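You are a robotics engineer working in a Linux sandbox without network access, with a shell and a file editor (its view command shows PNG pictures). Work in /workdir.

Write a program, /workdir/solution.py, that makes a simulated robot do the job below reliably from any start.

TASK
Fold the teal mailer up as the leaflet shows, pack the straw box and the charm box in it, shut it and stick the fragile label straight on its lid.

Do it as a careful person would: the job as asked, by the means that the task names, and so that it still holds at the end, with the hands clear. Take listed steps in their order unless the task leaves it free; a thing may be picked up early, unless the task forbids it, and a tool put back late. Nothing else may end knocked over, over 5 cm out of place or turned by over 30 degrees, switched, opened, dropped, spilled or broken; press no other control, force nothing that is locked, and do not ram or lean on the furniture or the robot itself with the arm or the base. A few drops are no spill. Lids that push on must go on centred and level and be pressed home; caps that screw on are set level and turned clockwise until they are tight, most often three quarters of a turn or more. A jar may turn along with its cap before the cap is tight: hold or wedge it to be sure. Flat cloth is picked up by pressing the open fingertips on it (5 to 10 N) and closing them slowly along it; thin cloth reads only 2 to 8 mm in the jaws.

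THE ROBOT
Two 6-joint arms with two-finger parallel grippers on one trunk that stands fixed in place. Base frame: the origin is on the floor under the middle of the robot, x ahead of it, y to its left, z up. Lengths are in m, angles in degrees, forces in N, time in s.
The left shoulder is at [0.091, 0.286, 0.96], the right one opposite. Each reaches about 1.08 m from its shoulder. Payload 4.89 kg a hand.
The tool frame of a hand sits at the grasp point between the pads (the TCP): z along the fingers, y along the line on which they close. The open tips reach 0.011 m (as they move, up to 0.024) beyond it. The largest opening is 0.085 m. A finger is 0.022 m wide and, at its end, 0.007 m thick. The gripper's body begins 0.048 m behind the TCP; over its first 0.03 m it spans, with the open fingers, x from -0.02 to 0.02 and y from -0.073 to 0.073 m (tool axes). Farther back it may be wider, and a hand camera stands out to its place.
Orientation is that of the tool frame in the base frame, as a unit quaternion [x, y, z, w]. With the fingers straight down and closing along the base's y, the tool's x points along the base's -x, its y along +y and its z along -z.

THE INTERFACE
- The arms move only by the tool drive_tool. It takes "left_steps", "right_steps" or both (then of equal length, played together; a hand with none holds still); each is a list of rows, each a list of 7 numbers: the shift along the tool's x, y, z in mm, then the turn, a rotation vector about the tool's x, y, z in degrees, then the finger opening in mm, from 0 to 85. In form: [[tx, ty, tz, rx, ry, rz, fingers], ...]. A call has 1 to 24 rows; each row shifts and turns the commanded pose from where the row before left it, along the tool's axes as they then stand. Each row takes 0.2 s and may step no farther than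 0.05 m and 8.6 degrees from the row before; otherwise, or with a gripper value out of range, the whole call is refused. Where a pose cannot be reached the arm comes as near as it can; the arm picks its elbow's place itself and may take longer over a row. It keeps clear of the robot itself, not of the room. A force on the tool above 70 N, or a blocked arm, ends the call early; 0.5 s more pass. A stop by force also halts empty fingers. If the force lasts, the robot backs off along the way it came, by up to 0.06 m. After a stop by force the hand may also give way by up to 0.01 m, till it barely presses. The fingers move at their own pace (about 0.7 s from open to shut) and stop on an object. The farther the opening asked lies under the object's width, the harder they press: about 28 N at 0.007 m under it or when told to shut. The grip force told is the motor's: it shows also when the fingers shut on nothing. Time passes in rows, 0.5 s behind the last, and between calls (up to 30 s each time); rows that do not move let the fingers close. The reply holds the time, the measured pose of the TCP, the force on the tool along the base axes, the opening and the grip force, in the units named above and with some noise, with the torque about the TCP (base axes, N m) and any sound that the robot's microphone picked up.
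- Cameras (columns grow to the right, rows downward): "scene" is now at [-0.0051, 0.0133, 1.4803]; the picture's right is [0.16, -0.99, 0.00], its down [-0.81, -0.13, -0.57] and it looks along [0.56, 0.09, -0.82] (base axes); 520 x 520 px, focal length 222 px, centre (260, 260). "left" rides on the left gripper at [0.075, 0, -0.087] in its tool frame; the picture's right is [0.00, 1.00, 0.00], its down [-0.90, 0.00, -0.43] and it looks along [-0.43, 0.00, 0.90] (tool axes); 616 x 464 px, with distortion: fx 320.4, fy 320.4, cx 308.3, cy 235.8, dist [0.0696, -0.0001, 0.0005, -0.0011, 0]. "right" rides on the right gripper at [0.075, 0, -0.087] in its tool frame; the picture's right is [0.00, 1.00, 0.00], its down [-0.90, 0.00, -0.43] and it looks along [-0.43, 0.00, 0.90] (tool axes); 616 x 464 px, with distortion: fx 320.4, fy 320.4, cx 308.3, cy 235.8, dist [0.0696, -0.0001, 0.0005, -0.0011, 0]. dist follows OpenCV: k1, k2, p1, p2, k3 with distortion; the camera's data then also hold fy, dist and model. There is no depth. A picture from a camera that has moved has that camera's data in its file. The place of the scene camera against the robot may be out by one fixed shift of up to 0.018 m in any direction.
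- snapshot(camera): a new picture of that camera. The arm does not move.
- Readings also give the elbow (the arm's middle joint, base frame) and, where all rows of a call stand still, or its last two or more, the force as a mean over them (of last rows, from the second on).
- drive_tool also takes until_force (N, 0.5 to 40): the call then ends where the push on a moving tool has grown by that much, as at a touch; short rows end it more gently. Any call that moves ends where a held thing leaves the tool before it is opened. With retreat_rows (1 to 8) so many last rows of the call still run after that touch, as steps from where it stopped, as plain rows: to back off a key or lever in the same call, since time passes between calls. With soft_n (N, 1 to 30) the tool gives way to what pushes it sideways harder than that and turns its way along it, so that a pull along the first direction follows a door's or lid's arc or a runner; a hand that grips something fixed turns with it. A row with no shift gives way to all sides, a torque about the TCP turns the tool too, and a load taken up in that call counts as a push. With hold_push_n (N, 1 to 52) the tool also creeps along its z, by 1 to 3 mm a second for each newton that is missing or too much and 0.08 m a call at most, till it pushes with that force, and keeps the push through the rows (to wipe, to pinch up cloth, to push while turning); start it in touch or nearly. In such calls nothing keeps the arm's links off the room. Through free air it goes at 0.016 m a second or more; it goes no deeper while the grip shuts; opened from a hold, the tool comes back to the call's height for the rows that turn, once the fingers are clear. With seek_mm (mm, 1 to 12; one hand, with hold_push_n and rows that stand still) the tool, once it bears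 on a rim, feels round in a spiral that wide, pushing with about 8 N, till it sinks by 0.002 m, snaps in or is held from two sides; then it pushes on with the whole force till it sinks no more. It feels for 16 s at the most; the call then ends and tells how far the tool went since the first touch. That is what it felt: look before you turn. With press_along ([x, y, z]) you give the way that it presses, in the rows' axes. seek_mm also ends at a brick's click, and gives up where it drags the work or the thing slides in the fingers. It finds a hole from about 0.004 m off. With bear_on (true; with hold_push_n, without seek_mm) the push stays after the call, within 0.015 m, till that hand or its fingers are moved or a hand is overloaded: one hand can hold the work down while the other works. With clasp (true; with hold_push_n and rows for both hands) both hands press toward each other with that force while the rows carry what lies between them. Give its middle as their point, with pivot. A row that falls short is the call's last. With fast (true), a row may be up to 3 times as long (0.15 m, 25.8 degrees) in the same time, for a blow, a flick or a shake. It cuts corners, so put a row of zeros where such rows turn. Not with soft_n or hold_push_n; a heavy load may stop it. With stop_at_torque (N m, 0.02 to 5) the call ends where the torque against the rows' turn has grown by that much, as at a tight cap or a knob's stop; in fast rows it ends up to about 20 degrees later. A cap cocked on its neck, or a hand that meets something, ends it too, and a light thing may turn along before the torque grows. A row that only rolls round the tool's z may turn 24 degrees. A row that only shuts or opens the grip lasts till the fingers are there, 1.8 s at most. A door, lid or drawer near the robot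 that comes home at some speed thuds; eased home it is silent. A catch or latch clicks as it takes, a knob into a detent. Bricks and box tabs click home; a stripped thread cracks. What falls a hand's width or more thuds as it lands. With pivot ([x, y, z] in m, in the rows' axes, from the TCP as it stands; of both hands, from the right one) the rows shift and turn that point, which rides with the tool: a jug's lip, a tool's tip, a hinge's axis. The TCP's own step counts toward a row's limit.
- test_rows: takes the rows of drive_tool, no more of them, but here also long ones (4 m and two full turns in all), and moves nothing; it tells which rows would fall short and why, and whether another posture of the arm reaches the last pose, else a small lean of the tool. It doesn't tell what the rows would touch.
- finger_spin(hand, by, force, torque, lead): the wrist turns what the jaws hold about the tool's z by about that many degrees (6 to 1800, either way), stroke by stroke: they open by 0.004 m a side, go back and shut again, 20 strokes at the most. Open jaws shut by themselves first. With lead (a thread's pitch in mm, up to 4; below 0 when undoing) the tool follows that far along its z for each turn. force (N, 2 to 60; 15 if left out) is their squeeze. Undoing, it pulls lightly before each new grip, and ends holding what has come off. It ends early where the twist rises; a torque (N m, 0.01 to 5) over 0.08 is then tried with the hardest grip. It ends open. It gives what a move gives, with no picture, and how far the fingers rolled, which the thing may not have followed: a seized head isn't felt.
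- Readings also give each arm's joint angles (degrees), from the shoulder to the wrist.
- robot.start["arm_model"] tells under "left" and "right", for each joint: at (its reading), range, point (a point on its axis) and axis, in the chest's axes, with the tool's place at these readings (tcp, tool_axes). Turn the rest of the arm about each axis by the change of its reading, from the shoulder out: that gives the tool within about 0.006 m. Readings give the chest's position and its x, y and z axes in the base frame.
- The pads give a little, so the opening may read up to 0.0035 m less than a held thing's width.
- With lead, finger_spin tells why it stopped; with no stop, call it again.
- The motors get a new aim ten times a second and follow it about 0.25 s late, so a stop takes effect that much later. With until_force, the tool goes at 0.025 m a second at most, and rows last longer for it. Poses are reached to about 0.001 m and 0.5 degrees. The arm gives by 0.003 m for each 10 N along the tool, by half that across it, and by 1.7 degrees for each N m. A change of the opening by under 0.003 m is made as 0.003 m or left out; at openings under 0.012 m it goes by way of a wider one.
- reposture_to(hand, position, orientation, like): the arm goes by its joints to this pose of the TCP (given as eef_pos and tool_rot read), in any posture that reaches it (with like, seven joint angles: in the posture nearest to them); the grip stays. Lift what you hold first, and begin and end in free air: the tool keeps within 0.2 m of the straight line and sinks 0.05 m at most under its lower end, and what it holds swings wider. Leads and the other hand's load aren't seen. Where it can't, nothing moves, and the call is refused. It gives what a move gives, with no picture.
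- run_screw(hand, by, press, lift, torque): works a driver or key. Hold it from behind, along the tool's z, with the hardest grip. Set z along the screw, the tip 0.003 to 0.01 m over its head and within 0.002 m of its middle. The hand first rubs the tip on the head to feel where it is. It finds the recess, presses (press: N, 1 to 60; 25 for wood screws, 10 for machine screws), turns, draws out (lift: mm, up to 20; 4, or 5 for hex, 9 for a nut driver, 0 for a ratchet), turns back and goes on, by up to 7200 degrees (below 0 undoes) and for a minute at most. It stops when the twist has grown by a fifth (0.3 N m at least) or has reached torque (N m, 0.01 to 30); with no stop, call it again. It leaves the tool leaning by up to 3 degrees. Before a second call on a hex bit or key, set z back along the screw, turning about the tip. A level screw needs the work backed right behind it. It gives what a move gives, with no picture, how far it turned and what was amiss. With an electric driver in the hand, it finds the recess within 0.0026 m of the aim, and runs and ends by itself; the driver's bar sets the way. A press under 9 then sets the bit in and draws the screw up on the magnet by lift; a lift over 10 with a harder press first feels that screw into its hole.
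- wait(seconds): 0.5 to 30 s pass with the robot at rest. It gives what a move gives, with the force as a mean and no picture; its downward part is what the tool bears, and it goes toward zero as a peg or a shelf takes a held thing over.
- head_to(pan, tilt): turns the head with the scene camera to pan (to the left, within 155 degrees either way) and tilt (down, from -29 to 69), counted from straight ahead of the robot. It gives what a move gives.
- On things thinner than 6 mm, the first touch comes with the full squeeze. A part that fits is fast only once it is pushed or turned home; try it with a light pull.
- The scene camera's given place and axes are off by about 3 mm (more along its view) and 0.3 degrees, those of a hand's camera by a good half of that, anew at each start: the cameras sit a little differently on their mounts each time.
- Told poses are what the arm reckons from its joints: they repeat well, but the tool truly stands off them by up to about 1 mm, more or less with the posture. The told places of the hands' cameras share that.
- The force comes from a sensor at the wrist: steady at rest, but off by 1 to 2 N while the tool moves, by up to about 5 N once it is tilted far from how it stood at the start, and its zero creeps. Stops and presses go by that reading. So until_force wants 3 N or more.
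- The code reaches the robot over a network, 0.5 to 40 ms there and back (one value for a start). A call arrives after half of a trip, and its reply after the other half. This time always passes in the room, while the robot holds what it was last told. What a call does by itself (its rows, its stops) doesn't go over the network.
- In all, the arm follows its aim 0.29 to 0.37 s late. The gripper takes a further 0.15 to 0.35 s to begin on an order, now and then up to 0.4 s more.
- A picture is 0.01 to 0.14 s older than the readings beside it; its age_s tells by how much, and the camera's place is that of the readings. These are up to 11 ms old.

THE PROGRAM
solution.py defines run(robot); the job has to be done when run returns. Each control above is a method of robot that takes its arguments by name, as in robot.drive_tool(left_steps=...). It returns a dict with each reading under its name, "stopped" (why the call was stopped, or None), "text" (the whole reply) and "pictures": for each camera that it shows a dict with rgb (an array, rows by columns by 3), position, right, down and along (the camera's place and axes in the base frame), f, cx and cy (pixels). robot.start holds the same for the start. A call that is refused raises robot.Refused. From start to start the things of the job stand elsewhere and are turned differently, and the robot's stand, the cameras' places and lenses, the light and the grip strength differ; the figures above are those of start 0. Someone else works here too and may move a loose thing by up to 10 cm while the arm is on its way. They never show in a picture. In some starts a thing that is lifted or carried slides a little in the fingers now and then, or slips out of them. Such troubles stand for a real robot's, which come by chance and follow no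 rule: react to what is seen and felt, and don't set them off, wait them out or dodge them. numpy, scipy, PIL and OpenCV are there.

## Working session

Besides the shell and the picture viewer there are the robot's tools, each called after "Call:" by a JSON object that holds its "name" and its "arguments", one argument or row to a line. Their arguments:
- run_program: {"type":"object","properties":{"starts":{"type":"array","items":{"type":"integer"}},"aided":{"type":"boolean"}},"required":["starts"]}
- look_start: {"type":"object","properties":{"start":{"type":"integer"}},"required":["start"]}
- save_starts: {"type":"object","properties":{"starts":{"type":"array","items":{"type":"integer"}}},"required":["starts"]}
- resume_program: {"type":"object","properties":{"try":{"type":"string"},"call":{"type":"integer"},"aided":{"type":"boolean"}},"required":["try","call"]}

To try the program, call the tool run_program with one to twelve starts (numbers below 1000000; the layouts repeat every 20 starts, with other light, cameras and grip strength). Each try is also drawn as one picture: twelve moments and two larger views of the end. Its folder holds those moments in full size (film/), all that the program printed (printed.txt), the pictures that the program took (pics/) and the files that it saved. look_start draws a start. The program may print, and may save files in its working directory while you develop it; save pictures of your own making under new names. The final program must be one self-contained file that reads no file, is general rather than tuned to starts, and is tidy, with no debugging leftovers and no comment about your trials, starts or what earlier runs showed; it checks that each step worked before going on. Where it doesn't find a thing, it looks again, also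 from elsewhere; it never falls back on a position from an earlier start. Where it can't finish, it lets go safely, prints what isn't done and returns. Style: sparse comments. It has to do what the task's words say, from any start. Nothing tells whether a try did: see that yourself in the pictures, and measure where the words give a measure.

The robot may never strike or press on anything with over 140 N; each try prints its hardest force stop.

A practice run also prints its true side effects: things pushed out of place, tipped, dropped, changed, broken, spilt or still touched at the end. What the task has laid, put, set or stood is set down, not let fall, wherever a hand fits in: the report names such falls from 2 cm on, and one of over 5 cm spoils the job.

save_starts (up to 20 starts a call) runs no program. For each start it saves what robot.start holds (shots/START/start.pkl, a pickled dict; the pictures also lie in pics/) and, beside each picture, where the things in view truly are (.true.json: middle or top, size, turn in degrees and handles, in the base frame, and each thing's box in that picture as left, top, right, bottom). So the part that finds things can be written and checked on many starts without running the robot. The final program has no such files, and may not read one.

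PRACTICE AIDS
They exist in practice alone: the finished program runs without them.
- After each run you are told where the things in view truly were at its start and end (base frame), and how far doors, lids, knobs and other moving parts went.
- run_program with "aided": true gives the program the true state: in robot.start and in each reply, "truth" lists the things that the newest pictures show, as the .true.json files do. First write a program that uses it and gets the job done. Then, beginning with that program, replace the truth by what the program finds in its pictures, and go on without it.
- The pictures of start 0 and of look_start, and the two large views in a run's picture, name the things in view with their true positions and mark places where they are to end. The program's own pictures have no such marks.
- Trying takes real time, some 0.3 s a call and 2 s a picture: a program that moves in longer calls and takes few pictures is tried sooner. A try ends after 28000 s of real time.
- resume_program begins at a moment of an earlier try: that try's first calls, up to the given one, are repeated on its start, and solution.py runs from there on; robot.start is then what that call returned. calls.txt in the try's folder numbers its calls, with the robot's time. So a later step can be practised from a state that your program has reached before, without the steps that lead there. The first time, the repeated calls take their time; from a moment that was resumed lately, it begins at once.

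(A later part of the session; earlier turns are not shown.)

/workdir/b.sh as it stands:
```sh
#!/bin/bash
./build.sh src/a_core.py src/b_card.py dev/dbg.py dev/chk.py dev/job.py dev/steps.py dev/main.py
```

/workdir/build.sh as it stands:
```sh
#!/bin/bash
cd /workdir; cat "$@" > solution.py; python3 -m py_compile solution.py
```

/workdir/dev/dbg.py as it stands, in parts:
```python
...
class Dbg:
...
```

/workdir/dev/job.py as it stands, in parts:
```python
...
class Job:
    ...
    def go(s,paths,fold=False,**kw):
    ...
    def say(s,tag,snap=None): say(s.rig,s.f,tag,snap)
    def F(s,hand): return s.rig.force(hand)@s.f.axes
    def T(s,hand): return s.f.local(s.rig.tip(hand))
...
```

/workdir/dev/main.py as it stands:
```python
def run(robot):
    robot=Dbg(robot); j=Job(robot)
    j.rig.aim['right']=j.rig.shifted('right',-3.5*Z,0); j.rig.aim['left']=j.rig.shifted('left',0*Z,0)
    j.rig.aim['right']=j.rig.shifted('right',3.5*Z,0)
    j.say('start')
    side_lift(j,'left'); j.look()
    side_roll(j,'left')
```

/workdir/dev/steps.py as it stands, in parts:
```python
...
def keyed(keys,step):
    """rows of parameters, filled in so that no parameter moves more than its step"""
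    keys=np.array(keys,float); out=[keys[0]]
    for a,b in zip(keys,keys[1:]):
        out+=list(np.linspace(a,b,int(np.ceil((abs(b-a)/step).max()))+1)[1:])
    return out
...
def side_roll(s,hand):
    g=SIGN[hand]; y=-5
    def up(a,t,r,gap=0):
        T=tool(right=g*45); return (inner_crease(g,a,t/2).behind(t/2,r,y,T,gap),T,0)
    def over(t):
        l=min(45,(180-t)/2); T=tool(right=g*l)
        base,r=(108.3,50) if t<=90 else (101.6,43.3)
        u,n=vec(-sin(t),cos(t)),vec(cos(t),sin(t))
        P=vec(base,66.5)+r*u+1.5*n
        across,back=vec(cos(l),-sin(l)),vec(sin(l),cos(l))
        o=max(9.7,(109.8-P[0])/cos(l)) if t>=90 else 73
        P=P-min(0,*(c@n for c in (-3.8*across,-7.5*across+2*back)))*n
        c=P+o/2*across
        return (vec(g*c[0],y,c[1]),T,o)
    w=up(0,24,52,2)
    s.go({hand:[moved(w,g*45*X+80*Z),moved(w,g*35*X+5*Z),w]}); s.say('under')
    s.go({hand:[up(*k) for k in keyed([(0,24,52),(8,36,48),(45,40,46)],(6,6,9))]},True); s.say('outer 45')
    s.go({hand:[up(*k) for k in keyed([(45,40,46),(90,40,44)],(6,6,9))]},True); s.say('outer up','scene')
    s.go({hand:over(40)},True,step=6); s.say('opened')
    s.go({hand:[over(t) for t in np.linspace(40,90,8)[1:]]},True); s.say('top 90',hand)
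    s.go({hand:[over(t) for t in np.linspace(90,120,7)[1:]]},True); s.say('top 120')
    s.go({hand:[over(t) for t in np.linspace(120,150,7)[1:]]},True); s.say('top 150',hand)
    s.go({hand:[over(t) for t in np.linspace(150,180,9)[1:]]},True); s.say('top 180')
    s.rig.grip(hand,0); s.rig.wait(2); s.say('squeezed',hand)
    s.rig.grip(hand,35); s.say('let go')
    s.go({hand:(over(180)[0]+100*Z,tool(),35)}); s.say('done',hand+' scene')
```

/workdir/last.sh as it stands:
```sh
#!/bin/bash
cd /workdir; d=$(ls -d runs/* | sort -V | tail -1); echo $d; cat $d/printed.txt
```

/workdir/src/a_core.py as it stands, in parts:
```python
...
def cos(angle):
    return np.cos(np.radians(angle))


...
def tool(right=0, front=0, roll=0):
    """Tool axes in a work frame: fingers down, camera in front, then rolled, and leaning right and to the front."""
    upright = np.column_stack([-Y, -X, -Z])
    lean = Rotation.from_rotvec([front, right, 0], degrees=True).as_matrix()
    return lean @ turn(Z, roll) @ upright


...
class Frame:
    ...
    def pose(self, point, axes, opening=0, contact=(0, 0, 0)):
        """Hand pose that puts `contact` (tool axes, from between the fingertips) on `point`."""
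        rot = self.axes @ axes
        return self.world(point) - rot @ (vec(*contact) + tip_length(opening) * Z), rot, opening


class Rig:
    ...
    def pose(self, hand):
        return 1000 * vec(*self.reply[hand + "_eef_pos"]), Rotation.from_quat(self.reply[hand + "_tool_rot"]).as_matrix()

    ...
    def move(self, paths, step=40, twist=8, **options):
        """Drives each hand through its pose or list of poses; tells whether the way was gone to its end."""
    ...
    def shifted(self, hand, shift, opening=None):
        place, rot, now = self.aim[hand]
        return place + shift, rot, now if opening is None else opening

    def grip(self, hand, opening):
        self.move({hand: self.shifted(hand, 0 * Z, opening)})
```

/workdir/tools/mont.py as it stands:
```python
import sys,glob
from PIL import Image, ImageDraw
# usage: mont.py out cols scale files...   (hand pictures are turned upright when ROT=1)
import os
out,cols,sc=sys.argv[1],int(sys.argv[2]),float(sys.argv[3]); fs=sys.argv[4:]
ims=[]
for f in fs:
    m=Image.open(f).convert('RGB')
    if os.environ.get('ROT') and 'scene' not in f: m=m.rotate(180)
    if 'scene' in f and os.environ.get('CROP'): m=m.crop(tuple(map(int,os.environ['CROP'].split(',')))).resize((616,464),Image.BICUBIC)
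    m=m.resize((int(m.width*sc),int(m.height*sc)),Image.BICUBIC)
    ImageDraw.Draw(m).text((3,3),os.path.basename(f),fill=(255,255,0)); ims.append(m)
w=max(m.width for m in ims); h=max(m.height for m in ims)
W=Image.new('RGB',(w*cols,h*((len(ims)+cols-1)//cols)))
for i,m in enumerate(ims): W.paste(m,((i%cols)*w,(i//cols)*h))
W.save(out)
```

Call:
{"name": "resume_program", "arguments": {
  "try": "027_start10",
  "call": 93,
  "aided": true
}}

```text
start 10: the program crashed; ended at 268 s after 27 calls; force stops 0; side effects: order box front is still touched; order box left inner is still touched; picture: runs/028_start10/film.png
truly, at the start (base frame, m): teal mailer middle [0.615, 0.034, 0.741], turned -86.0 degrees; straw box middle [0.575, 0.396, 0.749], turned -69.0 degrees; teal mailer inside top [0.619, 0.034, 0.743], turned -86.0 degrees; charm box middle [0.681, 0.387, 0.75], turned -96.0 degrees; fragile label middle [0.612, -0.296, 0.815], turned -103.0 degrees; teal mailer right front ear middle [0.528, -0.108, 0.741], turned to -0.0 degrees (shut 90.0, open 0.0); teal mailer right wall top middle [0.629, -0.142, 0.741], turned to 0.0 degrees (shut 90.0, open 0.0); teal mailer right outer wall middle [0.626, -0.107, 0.741], turned to 0.0 degrees (shut 90.0, open 0.0); teal mailer right inner wall middle [0.631, -0.178, 0.741], turned to 0.0 degrees (shut 90.0, open 0.0); label feeder middle [0.649, -0.305, 0.777], turned -103.0 degrees; teal mailer front wall middle [0.517, 0.026, 0.741], turned to 0.0 degrees (shut 90.0, open 0.0); teal mailer right back ear middle [0.723, -0.093, 0.741], turned to 0.0 degrees (shut 90.0, open 0.0); teal mailer left front ear middle [0.507, 0.161, 0.741], turned to -0.0 degrees (shut 90.0, open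 0.0); teal mailer left inner wall middle [0.599, 0.246, 0.741], turned to 0.0 degrees (shut 90.0, open 0.0); teal mailer left wall top middle [0.602, 0.21, 0.741], turned to 0.0 degrees (shut 90.0, open 0.0); teal mailer left outer wall middle [0.604, 0.175, 0.741], turned to 0.0 degrees (shut 90.0, open 0.0)
truly, at the end (base frame, m): teal mailer middle [0.518, 0.029, 0.749], turned -92.0 degrees; straw box middle [0.575, 0.396, 0.749], turned -69.0 degrees; teal mailer inside top [0.522, 0.029, 0.751], turned -92.0 degrees; charm box middle [0.681, 0.387, 0.75], turned -96.0 degrees; fragile label middle [0.612, -0.296, 0.815], turned -103.0 degrees; teal mailer left inner wall middle [0.522, 0.153, 0.852], turned to 46.1 degrees (shut 90.0, open 0.0); teal mailer front wall middle [0.45, 0.03, 0.781], turned to 87.3 degrees (shut 90.0, open 0.0); teal mailer right front ear middle [0.476, -0.075, 0.774], turned to 92.9 degrees (shut 90.0, open 0.0); teal mailer left wall top middle [0.523, 0.165, 0.82], turned to 1.1 degrees (shut 90.0, open 0.0); teal mailer left outer wall middle [0.522, 0.15, 0.787], turned to 62.6 degrees (shut 90.0, open 0.0); teal mailer left front ear middle [0.484, 0.131, 0.789], turned to 93.0 degrees (shut 90.0, open 0.0); teal mailer left back ear middle [0.565, 0.127, 0.792], turned to 96.3 degrees (shut 90.0, open 0.0); teal mailer right outer wall middle [0.513, -0.111, 0.741], turned to 4.0 degrees (shut 90.0, open 0.0); teal mailer right back ear middle [0.558, -0.076, 0.778], turned to 95.3 degrees (shut 90.0, open 0.0); teal mailer lid middle [0.609, 0.017, 0.876], turned to -0.8 degrees (shut 90.0, open 0.0); teal mailer back wall middle [0.591, 0.025, 0.781], turned to 79.2 degrees (shut 90.0, open 0.0)
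truly, parts that move: teal mailer right front ear turns from 90 (shut) to 0 (open) degrees: -0 at the start, -30.2 to 160.5 on the way, 92.9 at the end; teal mailer right wall top turns from 90 (shut) to 0 (open) degrees: 0 at the start, -0.6 to 1.1 on the way, 1 at the end; teal mailer right outer wall turns from 90 (shut) to 0 (open) degrees: 0 at the start, 0 to 4 on the way, 4 at the end; teal mailer right inner wall turns from 90 (shut) to 0 (open) degrees: 0 at the start, 0 to 1.2 on the way, 1.1 at the end; teal mailer front wall turns from 90 (shut) to 0 (open) degrees: 0 at the start, 0 to 90.2 on the way, 87.3 at the end; teal mailer right back ear turns from 90 (shut) to 0 (open) degrees: 0 at the start, -25.4 to 164 on the way, 95.3 at the end; teal mailer left front ear turns from 90 (shut) to 0 (open) degrees: -0 at the start, -30.2 to 159.9 on the way, 93 at the end; teal mailer left inner wall turns from 90 (shut) to 0 (open) degrees: 0 at the start, 0 to 81.1 on the way, 46.1 at the end
 ] w0 r[ 45 -68  35] F[-0.9  2.7  3. ] w3 | [517, 26, 742] -93 t0 fw=88 lbe=96 liw=35 llw=1 low=89 lwt=8 l=-1 rbe=95 rfe=93 rwt=1
#15 opened | l[-103   -4   80] F[-2.2  0.1  0.6] w74 r[ 45 -68  35] F[-0.3  2.4  2.2] w3 | [517, 26, 742] -93 t0 bw=80 fw=88 lbe=96 liw=21 llw=1 low=69 rbe=95 rfe=93 rwt=1
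#17 top 90 | l[-92  -2  46] F[-20.1   3.8   8.1] w78 r[ 50 -68  35] F[15.4 -1.6  7.1] w3 | [516, 20, 742] -94 t0 bw=80 fw=88 lfe=93 liw=66 llw=1 low=50 lwt=6 rbe=95 rfe=93 rwt=1
#18 top 120 | l[-92  -2  39] F[-7.5  2.4  7.1] w76 r[ 48 -68  35] F[9.  0.1 5.2] w3 | [517, 22, 742] -93 t0 bw=80 fw=88 lfe=93 liw=66 llw=1 low=59 lwt=8 rbe=95 rfe=93 rwt=1
#20 top 150 | l[-96  -4  33] F[-1.7  0.4  2. ] w74 r[ 45 -68  35] F[ 2.2 -0.4  7.5] w3 | [517, 26, 742] -93 t0 bw=80 fw=88 lfe=93 liw=78 llw=1 low=66 lwt=2 rbe=95 rfe=93 rwt=1
#21 top 180 | l[-105   -4   30] F[1.5 0.5 0.9] w72 r[ 44 -67  35] F[-2.5  1.7  5.5] w3 | [518, 28, 743] -92 t1 bw=80 fw=88 lfe=93 liw=81 llw=1 low=68 lwt=9 rbe=95 rfe=93 row=1 rwt=1
#24 squeezed | l[-105   -4   30] F[1.3 0.5 0.9] w72 r[ 44 -67  35] F[-2.3  1.8  5.8] w3 | [518, 28, 744] -92 t1 bw=80 fw=88 lfe=93 liw=81 llw=1 low=68 lwt=9 rbe=95 rfe=93 row=1 rwt=1
#25 let go | l[-105   -5   31] F[1.2 0.8 0.6] w72 r[ 44 -67  35] F[-1.9  1.8  5.6] w3 | [518, 28, 744] -92 t1 bw=80 fw=88 lfe=93 liw=81 llw=1 low=68 lwt=9 rbe=95 rfe=93 row=1 rwt=1
   near 26 left (0, 'link30', 'left inner', 2, 14)
   >> 26 stopped in row 3 (left hand): the held thing left the tool; the commanded pose is now the measured one
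   STOP 26 stopped in row 3 (left hand): the held thing left the tool; the commanded pose is now the measured one
#27 !! not done | l[-105   -5  123] F[0.4 0.4 1.4] w36 r[ 45 -66  38] F[-0.4  1.6  2. ] w3 | [518, 29, 749] -92 t4 bw=79 fw=87 lfe=93 liw=46 low=63 lwt=1 l=-1 rbe=95 rfe=93 row=4 rwt=1
Traceback (most recent call last):
  File "solution.py", line 521, in run
    side_roll(j,'left')
    ~~~~~~~~~^^^^^^^^^^
  File "solution.py", line 514, in side_roll
    s.go({hand:(over(180)[0]+100*Z,tool(),35)}); s.say('done',hand+' scene')
    ~~~~^^^^^^^^^^^^^^^^^^^^^^^^^^^^^^^^^^^^^^^
  File "solution.py", line 321, in go
    s.say('!! not done','scene'); raise Failed()
                                  ^^^^^^^^^^^^^^
<run_path>.Failed
```

```bash
cd /workdir && ./last.sh | cut -c1-230 | head -22; ls runs/028_start10/pics
```

```text
runs/028_start10
#0 start | l[-251  -41  170] F[ 0.5 -0.4  0.4] w0 r[ 45 -68  35] F[-0.9  1.8  6.9] w3 | [517, 26, 742] -93 t0 bw=80 fw=88 lbe=96 lfe=93 l=-1 rbe=95 rfe=93 riw=1 rlw=8 rwt=1
#3 got 8.8 over 4.0 | l[-255  -52   -1] F[-8.4  0.6  2.1] w0 r[ 47 -68  35] F[7.2 0.3 7.6] w3 | [517, 24, 741] -92 t0 bw=80 fw=88 lfe=93 rbe=95 rfe=93 riw=1 rwt=1
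#4 got 12.2 over 5.2 | l[-254  -52   -1] F[-11.8   0.1   2.1] w0 r[ 48 -68  35] F[9.  1.  6.8] w3 | [517, 23, 742] -93 t0 bw=80 fw=88 lfe=93 rbe=95 rfe=93 riw=1 rwt=1
#5 pry 16 | l[-250  -52   16] F[-7.6  0.5  1.2] w0 r[ 48 -67  35] F[7.2 1.4 8.2] w3 | [518, 23, 741] -93 t0 bw=80 fw=88 lbe=96 lfe=93 liw=4 low=2 lwt=5 rbe=95 rfe=93 rwt=1
#8 pry 55 | l[-226  -52   51] F[-7.2  0.1  7.9] w0 r[ 48 -67  35] F[7.7 1.5 8.2] w3 | [518, 23, 742] -93 t0 bw=80 fw=88 lbe=96 lfe=93 liw=44 lwt=10 rbe=95 rfe=93 rwt=1
#9 let go | l[-260  -52   35] F[0.7 0.1 1.3] w0 r[ 45 -68  35] F[ 1.1  0.1 10.5] w3 | [517, 26, 742] -92 t0 bw=80 fw=88 lfe=93 liw=21 lwt=1 rbe=95 rfe=93 riw=1 rwt=1
#10 pried | l[-258  -53   99] F[0.1 0.7 0.9] w0 r[ 45 -68  35] F[-0.3  2.   5.3] w3 | [517, 26, 742] -92 t0 bw=80 fw=88 lfe=93 liw=21 lwt=1 rbe=95 rfe=93 riw=1 rwt=1
#11 under | l[-235   -5   10] F[-1.3  0.6 -0.2] w0 r[ 45 -67  35] F[-1.6  1.8  5.4] w3 | [517, 26, 741] -93 t0 bw=80 fw=88 lbe=96 lfe=93 liw=23 low=2 lwt=2 rbe=95 rfe=93 rwt=1
#12 outer 45 | l[-168   -5   98] F[-2.6  0.5  0.1] w0 r[ 45 -67  35] F[0.2 2.7 3.1] w3 | [517, 26, 742] -93 t0 fw=88 lbe=96 lfe=93 liw=35 llw=1 low=44 lwt=8 rbe=95 rfe=93 rwt=1
#14 outer up | l[-79  -4 107] F[-1.4  1.4  1. ] w0 r[ 45 -68  35] F[-0.9  2.7  3. ] w3 | [517, 26, 742] -93 t0 fw=88 lbe=96 liw=35 llw=1 low=89 lwt=8 l=-1 rbe=95 rfe=93 rwt=1
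#15 opened | l[-103   -4   80] F[-2.2  0.1  0.6] w74 r[ 45 -68  35] F[-0.3  2.4  2.2] w3 | [517, 26, 742] -93 t0 bw=80 fw=88 lbe=96 liw=21 llw=1 low=69 rbe=95 rfe=93 rwt=1
#17 top 90 | l[-92  -2  46] F[-20.1   3.8   8.1] w78 r[ 50 -68  35] F[15.4 -1.6  7.1] w3 | [516, 20, 742] -94 t0 bw=80 fw=88 lfe=93 liw=66 llw=1 low=50 lwt=6 rbe=95 rfe=93 rwt=1
#18 top 120 | l[-92  -2  39] F[-7.5  2.4  7.1] w76 r[ 48 -68  35] F[9.  0.1 5.2] w3 | [517, 22, 742] -93 t0 bw=80 fw=88 lfe=93 liw=66 llw=1 low=59 lwt=8 rbe=95 rfe=93 rwt=1
#20 top 150 | l[-96  -4  33] F[-1.7  0.4  2. ] w74 r[ 45 -68  35] F[ 2.2 -0.4  7.5] w3 | [517, 26, 742] -93 t0 bw=80 fw=88 lfe=93 liw=78 llw=1 low=66 lwt=2 rbe=95 rfe=93 rwt=1
#21 top 180 | l[-105   -4   30] F[1.5 0.5 0.9] w72 r[ 44 -67  35] F[-2.5  1.7  5.5] w3 | [518, 28, 743] -92 t1 bw=80 fw=88 lfe=93 liw=81 llw=1 low=68 lwt=9 rbe=95 rfe=93 row=1 rwt=1
#24 squeezed | l[-105   -4   30] F[1.3 0.5 0.9] w72 r[ 44 -67  35] F[-2.3  1.8  5.8] w3 | [518, 28, 744] -92 t1 bw=80 fw=88 lfe=93 liw=81 llw=1 low=68 lwt=9 rbe=95 rfe=93 row=1 rwt=1
#25 let go | l[-105   -5   31] F[1.2 0.8 0.6] w72 r[ 44 -67  35] F[-1.9  1.8  5.6] w3 | [518, 28, 744] -92 t1 bw=80 fw=88 lfe=93 liw=81 llw=1 low=68 lwt=9 rbe=95 rfe=93 row=1 rwt=1
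   near 26 left (0, 'link30', 'left inner', 2, 14)
   >> 26 stopped in row 3 (left hand): the held thing left the tool; the commanded pose is now the measured one
   STOP 26 stopped in row 3 (left hand): the held thing left the tool; the commanded pose is now the measured one
#27 !! not done | l[-105   -5  123] F[0.4 0.4 1.4] w36 r[ 45 -66  38] F[-0.4  1.6  2. ] w3 | [518, 29, 749] -92 t4 bw=79 fw=87 lfe=93 liw=46 low=63 lwt=1 l=-1 rbe=95 rfe=93 row=4 rwt=1
123_scene.json
123_scene.png
132_scene.json
132_scene.png
138_scene.json
138_scene.png
141_left.json
141_left.png
144_left.json
144_left.png
149_left.json
149_left.png
152_scene.json
152_scene.png
```

```bash
cd /workdir && CROP=0,0,616,464 python3 tools/mont.py view/a.png 3 0.8 runs/028_start10/pics/141_left.png runs/028_start10/pics/144_left.png runs/028_start10/pics/149_left.png
```

```text
(no output)
```

View /workdir/view/a.png

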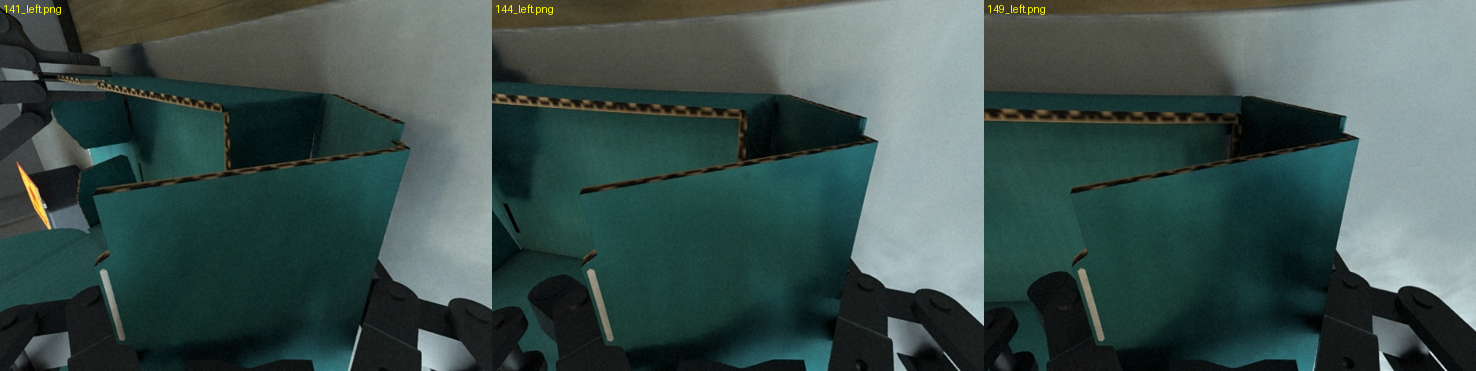

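```bash
cd /workdir && python3 - <<'E'
p='dev/steps.py'; s=open(p).read()
s=s.replace('''    def over(t):
        l=min(45,(180-t)/2); T=tool(right=g*l)
        base,r=(108.3,50) if t<=90 else (101.6,43.3)''','''    def over(t,o=66):
        l=min(45,(180-t)/2); T=tool(right=g*l)
        base,r=(108.3,45) if t<=90 else (101.6,38.3)''')
s=s.replace("o=max(9.7,(109.8-P[0])/cos(l)) if t>=90 else 73","if t>=90: o=max(9.7,(109.8-P[0])/cos(l))")
s=s.replace("keyed([(45,40,46),(90,40,44)],(6,6,9))","keyed([(45,40,46),(90,42,39)],(6,6,9))")
s=s.replace("s.go({hand:over(40)},True,step=6); s.say('opened')","s.go({hand:[over(42,o) for o in np.linspace(0,66,9)[1:]]},True); s.say('opened',hand)")
s=s.replace("np.linspace(40,90,8)[1:]","np.linspace(42,90,8)[1:]")
open(p,'w').write(s)
open('dev/main.py','w').write('''def run(robot):
    robot=Dbg(robot); j=Job(robot)
    j.rig.aim['right']=j.rig.shifted('right',0*Z,0); j.rig.aim['left']=j.rig.shifted('left',0*Z,0)
    j.say('start')
    side_roll(j,'left')
''')
E
./b.sh; sed -n 100,106p runs/028_start10/calls.txt
```

```text
100 228.5 s wait
101 228.5 s snapshot
102 230.2 s drive_tool
103 231.2 s drive_tool
104 235.2 s drive_tool
105 237.9 s drive_tool
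106 240.4 s drive_tool
```

Call:
{"name": "resume_program", "arguments": {
  "try": "028_start10",
  "call": 103,
  "aided": true
}}

```text
start 10: the program ran to its end; ended at 259 s after 19 calls; force stops 0; side effects: order box front is still touched; picture: runs/029_start10/film.png
truly, at the start (base frame, m): teal mailer middle [0.615, 0.034, 0.741], turned -86.0 degrees; straw box middle [0.575, 0.396, 0.749], turned -69.0 degrees; teal mailer inside top [0.619, 0.034, 0.743], turned -86.0 degrees; charm box middle [0.681, 0.387, 0.75], turned -96.0 degrees; fragile label middle [0.612, -0.296, 0.815], turned -103.0 degrees; teal mailer right front ear middle [0.528, -0.108, 0.741], turned to -0.0 degrees (shut 90.0, open 0.0); teal mailer right wall top middle [0.629, -0.142, 0.741], turned to 0.0 degrees (shut 90.0, open 0.0); teal mailer right outer wall middle [0.626, -0.107, 0.741], turned to 0.0 degrees (shut 90.0, open 0.0); teal mailer right inner wall middle [0.631, -0.178, 0.741], turned to 0.0 degrees (shut 90.0, open 0.0); label feeder middle [0.649, -0.305, 0.777], turned -103.0 degrees; teal mailer front wall middle [0.517, 0.026, 0.741], turned to 0.0 degrees (shut 90.0, open 0.0); teal mailer right back ear middle [0.723, -0.093, 0.741], turned to 0.0 degrees (shut 90.0, open 0.0); teal mailer left front ear middle [0.507, 0.161, 0.741], turned to -0.0 degrees (shut 90.0, open 0.0); teal mailer left inner wall middle [0.599, 0.246, 0.741], turned to 0.0 degrees (shut 90.0, open 0.0); teal mailer left wall top middle [0.602, 0.21, 0.741], turned to 0.0 degrees (shut 90.0, open 0.0); teal mailer left outer wall middle [0.604, 0.175, 0.741], turned to 0.0 degrees (shut 90.0, open 0.0)
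truly, at the end (base frame, m): teal mailer middle [0.517, 0.026, 0.742], turned -92.0 degrees; straw box middle [0.575, 0.396, 0.749], turned -69.0 degrees; teal mailer inside top [0.521, 0.026, 0.743], turned -92.0 degrees; charm box middle [0.681, 0.387, 0.75], turned -96.0 degrees; fragile label middle [0.612, -0.296, 0.815], turned -103.0 degrees; teal mailer front wall middle [0.449, 0.029, 0.774], turned to 87.9 degrees (shut 90.0, open 0.0); teal mailer right front ear middle [0.475, -0.075, 0.774], turned to 93.0 degrees (shut 90.0, open 0.0); teal mailer left inner wall middle [0.522, 0.147, 0.813], turned to 71.9 degrees (shut 90.0, open 0.0); teal mailer left lid wing middle [0.606, 0.144, 0.872], turned to 0.8 degrees (shut 90.0, open 0.0); teal mailer left wall top middle [0.523, 0.175, 0.796], turned to 30.2 degrees (shut 90.0, open 0.0); teal mailer right back ear middle [0.553, -0.077, 0.776], turned to 95.4 degrees (shut 90.0, open 0.0); teal mailer right outer wall middle [0.511, -0.114, 0.742], turned to 0.2 degrees (shut 90.0, open 0.0); teal mailer left front ear middle [0.484, 0.133, 0.774], turned to 89.6 degrees (shut 90.0, open 0.0); teal mailer left back ear middle [0.562, 0.131, 0.776], turned to 87.9 degrees (shut 90.0, open 0.0); teal mailer left outer wall middle [0.523, 0.155, 0.767], turned to 51.6 degrees (shut 90.0, open 0.0); teal mailer lid middle [0.601, 0.023, 0.87], turned to -0.7 degrees (shut 90.0, open 0.0)
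truly, parts that move: teal mailer right front ear turns from 90 (shut) to 0 (open) degrees: -0 at the start, -0 to 93.1 on the way, 93 at the end; teal mailer right wall top turns from 90 (shut) to 0 (open) degrees: 0 at the start, 0 to 0 on the way, 0 at the end; teal mailer right outer wall turns from 90 (shut) to 0 (open) degrees: 0 at the start, 0 to 0.2 on the way, 0.2 at the end; teal mailer right inner wall turns from 90 (shut) to 0 (open) degrees: 0 at the start, 0 to 1.1 on the way, 1.1 at the end; teal mailer front wall turns from 90 (shut) to 0 (open) degrees: 0 at the start, 0 to 88 on the way, 87.9 at the end; teal mailer right back ear turns from 90 (shut) to 0 (open) degrees: 0 at the start, 0 to 95.4 on the way, 95.4 at the end; teal mailer left front ear turns from 90 (shut) to 0 (open) degrees: -0 at the start, -0 to 93.3 on the way, 89.6 at the end; teal mailer left inner wall turns from 90 (shut) to 0 (open) degrees: 0 at the start, 0 to 125.8 on the way, 71.9 at the end
#0 start | l[-258  -53   99] F[0.1 0.7 0.9] w0 r[ 45 -68  35] F[-0.3  2.   5.3] w3 | [517, 26, 742] -92 t0 bw=80 fw=88 lfe=93 liw=21 lwt=1 l=-1 rbe=95 rfe=93 riw=1
#1 under | l[-234   -4    9] F[-1.6  0.6 -0.6] w0 r[ 45 -67  35] F[-1.2  2.1  4.5] w3 | [517, 26, 742] -93 t0 bw=80 fw=88 lbe=96 lfe=93 liw=23 low=2 lwt=2 rbe=95 rfe=93 riw=1
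#2 outer 45 | l[-167   -5   99] F[-2.4  1.1 -0.1] w0 r[ 45 -67  35] F[-0.6  1.7  5.4] w3 | [517, 26, 742] -93 t0 bw=80 fw=88 lbe=96 lfe=93 liw=35 llw=1 low=44 lwt=8 rbe=95 rfe=93
#4 outer up | l[-81  -4 103] F[-1.5  1.4  0.9] w0 r[ 45 -68  35] F[0.9 1.9 6.6] w3 | [517, 26, 742] -93 t0 fw=88 lbe=96 lfe=93 liw=36 llw=1 low=89 lwt=9 l=-1 rbe=95 rfe=93
#6 opened | l[-103   -4   79] F[-2.3  1.5  1.9] w66 r[ 45 -67  35] F[0.3 2.  3.5] w3 | [517, 26, 742] -93 t0 bw=80 fw=88 lbe=96 lfe=93 liw=35 llw=1 low=90 lwt=8 rbe=95 rfe=93
#8 top 90 | l[-87  -4  46] F[-1.9  1.5  3.1] w66 r[ 45 -68  35] F[0.5 2.7 1.3] w3 | [517, 26, 741] -93 t0 bw=80 fw=88 lbe=96 lfe=93 liw=76 llw=1 low=90 lwt=19 rbe=95 rfe=93
#9 top 120 | l[-89  -4  37] F[-0.3  1.4  2.8] w49 r[ 45 -67  35] F[ 2.6 -0.1 10.1] w3 | [517, 26, 741] -93 t0 bw=80 fw=88 lbe=96 lfe=93 liw=105 llw=1 low=90 lwt=16 rbe=95 rfe=93
#11 top 150 | l[-95  -4  32] F[0.6 0.8 2.9] w30 r[ 45 -68  35] F[0.3 0.6 5.4] w3 | [517, 26, 741] -93 t0 bw=80 fw=88 lbe=90 lfe=93 liw=126 llw=1 low=90 lwt=20 rbe=95 rfe=93
#12 top 180 | l[-105   -4   28] F[0.7 0.3 1.2] w13 r[ 44 -67  35] F[-1.8  2.1  4.9] w3 | [517, 27, 742] -92 t0 bw=82 fw=88 lbe=90 lfe=90 liw=124 llw=1 low=90 lwt=50 rbe=95 rfe=93
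#15 squeezed | l[-105   -4   28] F[-2.5  0.1  1.4] w9 r[ 45 -67  35] F[2.1 1.6 5. ] w3 | [517, 26, 742] -92 t0 bw=83 fw=88 lbe=90 lfe=90 liw=122 llw=1 low=90 lwt=58 rbe=95 rfe=93
#16 let go | l[-105   -4   30] F[0.8 0.1 2.8] w35 r[ 44 -67  34] F[-0.3  2.1  5.6] w3 | [517, 27, 742] -92 t0 bw=83 fw=88 lbe=89 lfe=90 liw=111 llw=1 low=89 lwt=46 rbe=95 rfe=93
#19 done | l[-105   -4  128] F[ 0.4 -0.8  0.9] w35 r[ 45 -68  34] F[-1.   2.6  2.1] w3 | [517, 26, 741] -92 t0 fw=88 lbe=88 lfe=90 liw=72 llw=1 low=52 lwt=30 rbe=95 rfe=93
```

```bash
cd /workdir && cat > dev/main.py <<'E'
def run(robot):
    robot=Dbg(robot); j=Job(robot)
    j.rig.aim['right']=j.rig.shifted('right',0*Z,0); j.rig.aim['left']=j.rig.shifted('left',0*Z,0)
    j.say('start'); h='left'; p=j.T(h); p[0]=-105
    for d in (3,6,9,12,16,20):
        j.rig.move({h:j.f.pose(p-d*Z,tool(),0)}); j.say('down %d'%d)
    j.rig.move({h:j.f.pose(j.T(h),tool(),0)}); j.say('relaxed','left')
    j.rig.grip(h,35); j.say('open','left')
E
./b.sh; sed -n 115,120p runs/029_start10/calls.txt
```

```text
115 252.2 s drive_tool
116 253.9 s drive_tool
117 256.4 s wait
118 256.4 s snapshot
119 257.9 s drive_tool
120 259.3 s drive_tool
```

Call:
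{"name": "resume_program", "arguments": {
  "try": "029_start10",
  "call": 118,
  "aided": true
}}

```text
start 10: the program ran to its end; ended at 264 s after 10 calls; force stops 0; side effects: order box front is still touched; order box left inner is still touched; picture: runs/030_start10/film.png
truly, at the start (base frame, m): teal mailer middle [0.615, 0.034, 0.741], turned -86.0 degrees; straw box middle [0.575, 0.396, 0.749], turned -69.0 degrees; teal mailer inside top [0.619, 0.034, 0.743], turned -86.0 degrees; charm box middle [0.681, 0.387, 0.75], turned -96.0 degrees; fragile label middle [0.612, -0.296, 0.815], turned -103.0 degrees; teal mailer right front ear middle [0.528, -0.108, 0.741], turned to -0.0 degrees (shut 90.0, open 0.0); teal mailer right wall top middle [0.629, -0.142, 0.741], turned to 0.0 degrees (shut 90.0, open 0.0); teal mailer right outer wall middle [0.626, -0.107, 0.741], turned to 0.0 degrees (shut 90.0, open 0.0); teal mailer right inner wall middle [0.631, -0.178, 0.741], turned to 0.0 degrees (shut 90.0, open 0.0); label feeder middle [0.649, -0.305, 0.777], turned -103.0 degrees; teal mailer front wall middle [0.517, 0.026, 0.741], turned to 0.0 degrees (shut 90.0, open 0.0); teal mailer right back ear middle [0.723, -0.093, 0.741], turned to 0.0 degrees (shut 90.0, open 0.0); teal mailer left front ear middle [0.507, 0.161, 0.741], turned to -0.0 degrees (shut 90.0, open 0.0); teal mailer left inner wall middle [0.599, 0.246, 0.741], turned to 0.0 degrees (shut 90.0, open 0.0); teal mailer left wall top middle [0.602, 0.21, 0.741], turned to 0.0 degrees (shut 90.0, open 0.0); teal mailer left outer wall middle [0.604, 0.175, 0.741], turned to 0.0 degrees (shut 90.0, open 0.0)
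truly, at the end (base frame, m): teal mailer middle [0.517, 0.027, 0.742], turned -92.0 degrees; straw box middle [0.575, 0.396, 0.749], turned -69.0 degrees; teal mailer inside top [0.521, 0.027, 0.743], turned -92.0 degrees; fragile label middle [0.612, -0.296, 0.815], turned -103.0 degrees; teal mailer left inner wall middle [0.521, 0.119, 0.781], turned to 109.6 degrees (shut 90.0, open 0.0); teal mailer left outer wall middle [0.522, 0.135, 0.774], turned to 89.1 degrees (shut 90.0, open 0.0); teal mailer left wall top middle [0.522, 0.133, 0.809], turned to 49.9 degrees (shut 90.0, open 0.0); teal mailer left front ear middle [0.484, 0.133, 0.774], turned to 89.6 degrees (shut 90.0, open 0.0); teal mailer left back ear middle [0.562, 0.13, 0.776], turned to 89.4 degrees (shut 90.0, open 0.0); teal mailer front wall middle [0.449, 0.03, 0.774], turned to 87.8 degrees (shut 90.0, open 0.0); teal mailer right front ear middle [0.475, -0.075, 0.774], turned to 93.0 degrees (shut 90.0, open 0.0); teal mailer right back ear middle [0.553, -0.077, 0.776], turned to 95.4 degrees (shut 90.0, open 0.0); teal mailer right outer wall middle [0.511, -0.114, 0.742], turned to 0.2 degrees (shut 90.0, open 0.0); teal mailer back wall middle [0.588, 0.024, 0.774], turned to 83.1 degrees (shut 90.0, open 0.0); teal mailer lid middle [0.6, 0.023, 0.87], turned to -0.7 degrees (shut 90.0, open 0.0); teal mailer right lid wing middle [0.592, -0.098, 0.872], turned to 8.0 degrees (shut 90.0, open 0.0)
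truly, parts that move: teal mailer right front ear turns from 90 (shut) to 0 (open) degrees: -0 at the start, -0 to 93 on the way, 93 at the end; teal mailer right wall top turns from 90 (shut) to 0 (open) degrees: 0 at the start, 0 to 0 on the way, 0 at the end; teal mailer right outer wall turns from 90 (shut) to 0 (open) degrees: 0 at the start, 0 to 0.2 on the way, 0.2 at the end; teal mailer right inner wall turns from 90 (shut) to 0 (open) degrees: 0 at the start, 0 to 1.1 on the way, 1.1 at the end; teal mailer front wall turns from 90 (shut) to 0 (open) degrees: 0 at the start, 0 to 87.9 on the way, 87.8 at the end; teal mailer right back ear turns from 90 (shut) to 0 (open) degrees: 0 at the start, 0 to 95.4 on the way, 95.4 at the end; teal mailer left front ear turns from 90 (shut) to 0 (open) degrees: -0 at the start, -0 to 93.3 on the way, 89.6 at the end; teal mailer left inner wall turns from 90 (shut) to 0 (open) degrees: 0 at the start, 0 to 125.8 on the way, 109.6 at the end
#0 start | l[-105   -4   28] F[-2.7  0.1  1.2] w9 r[ 45 -68  34] F[1.9 1.8 4.9] w3 | [517, 26, 742] -92 t0 bw=83 fw=88 lbe=90 lfe=90 liw=122 llw=1 low=90 lwt=58 l=-1 rbe=95 rfe=93
#1 down 3 | l[-105   -4   28] F[-2.  -2.9  8.5] w9 r[ 45 -68  34] F[3.3 0.9 7.2] w3 | [517, 26, 741] -93 t0 bw=83 fw=88 lbe=90 lfe=90 liw=122 llw=1 low=90 lwt=58 l=-1 rbe=95 rfe=93
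#2 down 6 | l[-105   -4   28] F[-4.7 -4.4 12.7] w9 r[ 45 -68  34] F[2.1 2.8 4.1] w3 | [517, 26, 742] -93 t0 bw=83 fw=88 lbe=90 lfe=90 liw=121 llw=1 low=90 lwt=58 l=-1 rbe=95 rfe=93
#3 down 9 | l[-105   -4   28] F[-2.8 -6.1 20.7] w9 r[ 45 -68  34] F[1.9 3.5 4.1] w3 | [517, 26, 741] -93 t0 bw=83 fw=88 lbe=90 lfe=90 liw=121 llw=1 low=90 lwt=59 rbe=95 rfe=93
#4 down 12 | l[-105   -4   27] F[-6.3 -9.1 28.3] w9 r[ 45 -68  34] F[2.9 3.5 4.2] w3 | [517, 26, 741] -93 t0 bw=83 fw=88 lbe=90 lfe=90 liw=120 llw=1 low=90 lwt=59 rbe=95 rfe=93
#5 down 16 | l[-105   -4   27] F[ -4.6 -10.   37.8] w9 r[ 45 -68  34] F[2.  3.8 3.6] w3 | [517, 26, 741] -93 t0 bw=83 fw=88 lbe=90 lfe=90 liw=120 llw=1 low=90 lwt=60 rbe=95 rfe=93
#6 down 20 | l[-105   -3   26] F[ -7.3 -11.5  43.6] w9 r[ 45 -68  34] F[1.2 4.3 3.3] w3 | [517, 26, 741] -93 t0 bw=83 fw=88 lbe=90 lfe=90 liw=119 llw=1 low=90 lwt=61 rbe=95 rfe=93
#8 relaxed | l[-105   -3   26] F[-0.4 -0.7  1.1] w9 r[ 45 -68  34] F[0.9 1.9 4.2] w3 | [517, 26, 742] -93 t0 bw=83 fw=88 lbe=90 lfe=90 liw=119 llw=1 low=90 lwt=61 rbe=95 rfe=93
#10 open | l[-105   -4   27] F[ 1.5 -1.   2.2] w35 r[ 44 -68  35] F[-1.1  1.6  6. ] w3 | [517, 27, 742] -92 t0 bw=83 fw=88 lbe=89 lfe=90 liw=110 llw=1 low=89 lwt=50 rbe=95 rfe=93
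```

```bash
cd /workdir && cat > dev/main.py <<'E'
def run(robot):
    robot=Dbg(robot); j=Job(robot)
    j.rig.aim['right']=j.rig.shifted('right',0*Z,0); j.rig.aim['left']=j.rig.shifted('left',0*Z,0)
    j.say('start'); h='left'; p=j.T(h); p[0]=-105
    j.rig.grip(h,13); j.say('13')
    T=tool(front=27)
    j.go({h:((-105,25,24),T,13)},True); j.say('leant','left')
    for z in (18,15,12,9,6,3,0,-3):
        j.rig.move({h:j.f.pose((-105,25,z),T,13)}); j.say('z %d'%z)
        if j.F(h)[2]>28: break
    j.rig.grip(h,0); j.say('squeezed','left')
    j.rig.move({h:j.f.pose((-105,25,12),T,14)}); j.say('relaxed')
    j.rig.grip(h,35); j.say('open','left')
E
./b.sh
```

```text
(no output)
```

Call:
{"name": "resume_program", "arguments": {
  "try": "029_start10",
  "call": 118,
  "aided": true
}}

```text
start 10: the program ran to its end; ended at 270 s after 16 calls; force stops 0; side effects: order box front is still touched; order box left inner is still touched; picture: runs/031_start10/film.png
truly, at the start (base frame, m): teal mailer middle [0.615, 0.034, 0.741], turned -86.0 degrees; straw box middle [0.575, 0.396, 0.749], turned -69.0 degrees; teal mailer inside top [0.619, 0.034, 0.743], turned -86.0 degrees; charm box middle [0.681, 0.387, 0.75], turned -96.0 degrees; fragile label middle [0.612, -0.296, 0.815], turned -103.0 degrees; teal mailer right front ear middle [0.528, -0.108, 0.741], turned to -0.0 degrees (shut 90.0, open 0.0); teal mailer right wall top middle [0.629, -0.142, 0.741], turned to 0.0 degrees (shut 90.0, open 0.0); teal mailer right outer wall middle [0.626, -0.107, 0.741], turned to 0.0 degrees (shut 90.0, open 0.0); teal mailer right inner wall middle [0.631, -0.178, 0.741], turned to 0.0 degrees (shut 90.0, open 0.0); label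 feeder middle [0.649, -0.305, 0.777], turned -103.0 degrees; teal mailer front wall middle [0.517, 0.026, 0.741], turned to 0.0 degrees (shut 90.0, open 0.0); teal mailer right back ear middle [0.723, -0.093, 0.741], turned to 0.0 degrees (shut 90.0, open 0.0); teal mailer left front ear middle [0.507, 0.161, 0.741], turned to -0.0 degrees (shut 90.0, open 0.0); teal mailer left inner wall middle [0.599, 0.246, 0.741], turned to 0.0 degrees (shut 90.0, open 0.0); teal mailer left wall top middle [0.602, 0.21, 0.741], turned to 0.0 degrees (shut 90.0, open 0.0); teal mailer left outer wall middle [0.604, 0.175, 0.741], turned to 0.0 degrees (shut 90.0, open 0.0)
truly, at the end (base frame, m): teal mailer middle [0.517, 0.027, 0.741], turned -92.0 degrees; straw box middle [0.575, 0.396, 0.749], turned -69.0 degrees; teal mailer inside top [0.521, 0.027, 0.743], turned -92.0 degrees; charm box middle [0.681, 0.387, 0.75], turned -96.0 degrees; fragile label middle [0.612, -0.296, 0.815], turned -103.0 degrees; teal mailer left outer wall middle [0.521, 0.135, 0.774], turned to 89.2 degrees (shut 90.0, open 0.0); teal mailer left inner wall middle [0.521, 0.121, 0.779], turned to 108.3 degrees (shut 90.0, open 0.0); teal mailer left back ear middle [0.561, 0.13, 0.776], turned to 89.5 degrees (shut 90.0, open 0.0); teal mailer left wall top middle [0.521, 0.133, 0.809], turned to 56.4 degrees (shut 90.0, open 0.0); teal mailer left front ear middle [0.484, 0.133, 0.774], turned to 89.5 degrees (shut 90.0, open 0.0); teal mailer front wall middle [0.449, 0.03, 0.774], turned to 87.8 degrees (shut 90.0, open 0.0); teal mailer right front ear middle [0.475, -0.075, 0.774], turned to 93.0 degrees (shut 90.0, open 0.0); teal mailer back wall middle [0.587, 0.024, 0.774], turned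 to 83.6 degrees (shut 90.0, open 0.0); teal mailer left lid wing middle [0.603, 0.145, 0.872], turned to 0.8 degrees (shut 90.0, open 0.0); teal mailer right back ear middle [0.553, -0.077, 0.776], turned to 95.4 degrees (shut 90.0, open 0.0); teal mailer right outer wall middle [0.511, -0.114, 0.742], turned to 0.1 degrees (shut 90.0, open 0.0)
truly, parts that move: teal mailer right front ear turns from 90 (shut) to 0 (open) degrees: -0 at the start, -0 to 93 on the way, 93 at the end; teal mailer right wall top turns from 90 (shut) to 0 (open) degrees: 0 at the start, 0 to 0 on the way, 0 at the end; teal mailer right outer wall turns from 90 (shut) to 0 (open) degrees: 0 at the start, 0 to 0.2 on the way, 0.1 at the end; teal mailer right inner wall turns from 90 (shut) to 0 (open) degrees: 0 at the start, 0 to 1.1 on the way, 1.1 at the end; teal mailer front wall turns from 90 (shut) to 0 (open) degrees: 0 at the start, 0 to 87.8 on the way, 87.8 at the end; teal mailer right back ear turns from 90 (shut) to 0 (open) degrees: 0 at the start, 0 to 95.4 on the way, 95.4 at the end; teal mailer left front ear turns from 90 (shut) to 0 (open) degrees: -0 at the start, -0 to 90 on the way, 89.5 at the end; teal mailer left inner wall turns from 90 (shut) to 0 (open) degrees: 0 at the start, 0 to 122 on the way, 108.3 at the end
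#0 start | l[-105   -4   28] F[-2.7  0.1  1.2] w9 r[ 45 -68  35] F[1.9 1.8 4.9] w3 | [517, 26, 742] -92 t0 bw=83 fw=88 lbe=90 lfe=90 liw=122 low=90 lwt=58 l=-1 rbe=95 rfe=93 riw=1
#1 13 | l[-105   -4   29] F[ 2.4 -0.7  1.5] w13 r[ 44 -68  34] F[-3.2  3.8  3.5] w3 | [517, 27, 742] -92 t0 bw=83 fw=88 lbe=90 lfe=90 liw=120 low=90 lwt=53 l=-1 rbe=95 rfe=93 riw=1
#3 leant | l[-104   25   25] F[ 2.4 -1.4  1.9] w13 r[ 44 -67  34] F[-2.9  2.3  5.9] w3 | [518, 27, 742] -93 t0 bw=83 fw=88 lbe=90 lfe=90 liw=122 llw=1 low=90 lwt=52 rbe=95 rfe=93
#4 z 18 | l[-104   25   19] F[ 1.2 -0.1  1.7] w14 r[ 44 -68  34] F[-0.1  2.9  4.6] w3 | [517, 27, 742] -92 t0 bw=83 fw=88 lbe=90 lfe=90 liw=121 llw=1 low=90 lwt=53 rbe=95 rfe=93
#5 z 15 | l[-104   25   16] F[0.7 2.  0.3] w14 r[ 44 -68  34] F[2.5 0.3 9.6] w3 | [517, 27, 742] -92 t0 bw=83 fw=88 lbe=90 lfe=90 liw=121 llw=1 low=90 lwt=54 rbe=95 rfe=93
#6 z 12 | l[-104   24   12] F[0.6 0.3 2.3] w14 r[ 44 -68  34] F[-0.5  1.5  5.2] w3 | [517, 27, 741] -92 t0 bw=83 fw=88 lbe=90 lfe=90 liw=121 llw=1 low=90 lwt=54 rbe=95 rfe=93
#7 z 9 | l[-104   25   11] F[ 0.1 -0.4  4.9] w14 r[ 44 -68  34] F[-1.   2.3  4.4] w3 | [517, 27, 742] -92 t0 bw=83 fw=88 lbe=90 lfe=90 liw=121 llw=1 low=90 lwt=55 rbe=95 rfe=93
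#8 z 6 | l[-104   25   10] F[-0.7  0.1 11. ] w14 r[ 44 -68  34] F[-1.1  2.2  4.4] w3 | [517, 27, 742] -92 t0 bw=83 fw=88 lbe=90 lfe=90 liw=120 llw=1 low=90 lwt=56 rbe=95 rfe=93
#9 z 3 | l[-104   25   10] F[-1.  -0.4 16.1] w14 r[ 44 -68  34] F[-1.6  1.4  6. ] w3 | [517, 27, 741] -92 t0 bw=83 fw=88 lbe=90 lfe=90 liw=114 llw=1 low=90 lwt=62 rbe=95 rfe=93
#10 z 0 | l[-104   25    9] F[ 0.  -0.6 21.8] w14 r[ 44 -68  34] F[0.9 1.3 4.1] w3 | [517, 27, 741] -92 t0 bw=83 fw=88 lbe=90 lfe=90 liw=110 llw=1 low=90 lwt=66 rbe=95 rfe=93
#11 z -3 | l[-104   25    9] F[-1.5 -1.8 29.6] w14 r[ 44 -68  34] F[-1.7  2.2  4.3] w3 | [517, 27, 741] -92 t0 bw=84 fw=88 lbe=90 lfe=90 liw=106 llw=1 low=90 lwt=70 rbe=95 rfe=93
#13 squeezed | l[-106   25    8] F[-4.3 -1.7 29.2] w10 r[ 44 -69  34] F[-1.4  0.3  3.4] w3 | [517, 26, 741] -93 t0 bw=84 fw=88 lbe=90 lfe=90 liw=110 low=90 lwt=70 rbe=95 rfe=93
#14 relaxed | l[-104   25   12] F[ 1.  -0.2  0.2] w14 r[ 44 -68  34] F[-2.2  3.1  2.1] w3 | [517, 27, 742] -92 t0 bw=84 fw=88 lbe=90 lfe=90 liw=113 low=90 lwt=62 rbe=95 rfe=93
#16 open | l[-104   24   14] F[0.7 0.5 1.1] w36 r[ 44 -68  34] F[-1.4  1.6  5.4] w3 | [517, 27, 742] -92 t0 bw=84 fw=88 lbe=90 lfe=90 liw=108 low=89 lwt=56 rbe=95 rfe=93
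```

```bash
cd /workdir && ls runs/031_start10/pics runs/030_start10/pics && CROP=100,100,420,364 python3 tools/mont.py view/a.png 3 1.2 $(ls runs/031_start10/pics/*left.png | tail -3) $(ls runs/030_start10/pics/*left.png | tail -2) runs/029_start10/pics/122_left.png
```

```text
runs/030_start10/pics:
155_left.json
155_left.png
163_left.json
163_left.png
165_left.json
165_left.png

runs/031_start10/pics:
156_left.json
156_left.png
159_left.json
159_left.png
169_left.json
169_left.png
173_left.json
173_left.pngTraceback (most recent call last):
  File "/workdir/tools/mont.py", line 8, in <module>
    m=Image.open(f).convert('RGB')
      ~~~~~~~~~~^^^
    fp = builtins.open(filename, "rb")
FileNotFoundError: [Errno 2] No such file or directory: 'runs/029_start10/pics/122_left.png'
```

```bash
cd /workdir && CROP=100,100,420,364 python3 tools/mont.py view/a.png 3 1.2 runs/031_start10/pics/{156,159,169,173}_left.png runs/030_start10/pics/{163,165}_left.png
```

```text
(no output)
```

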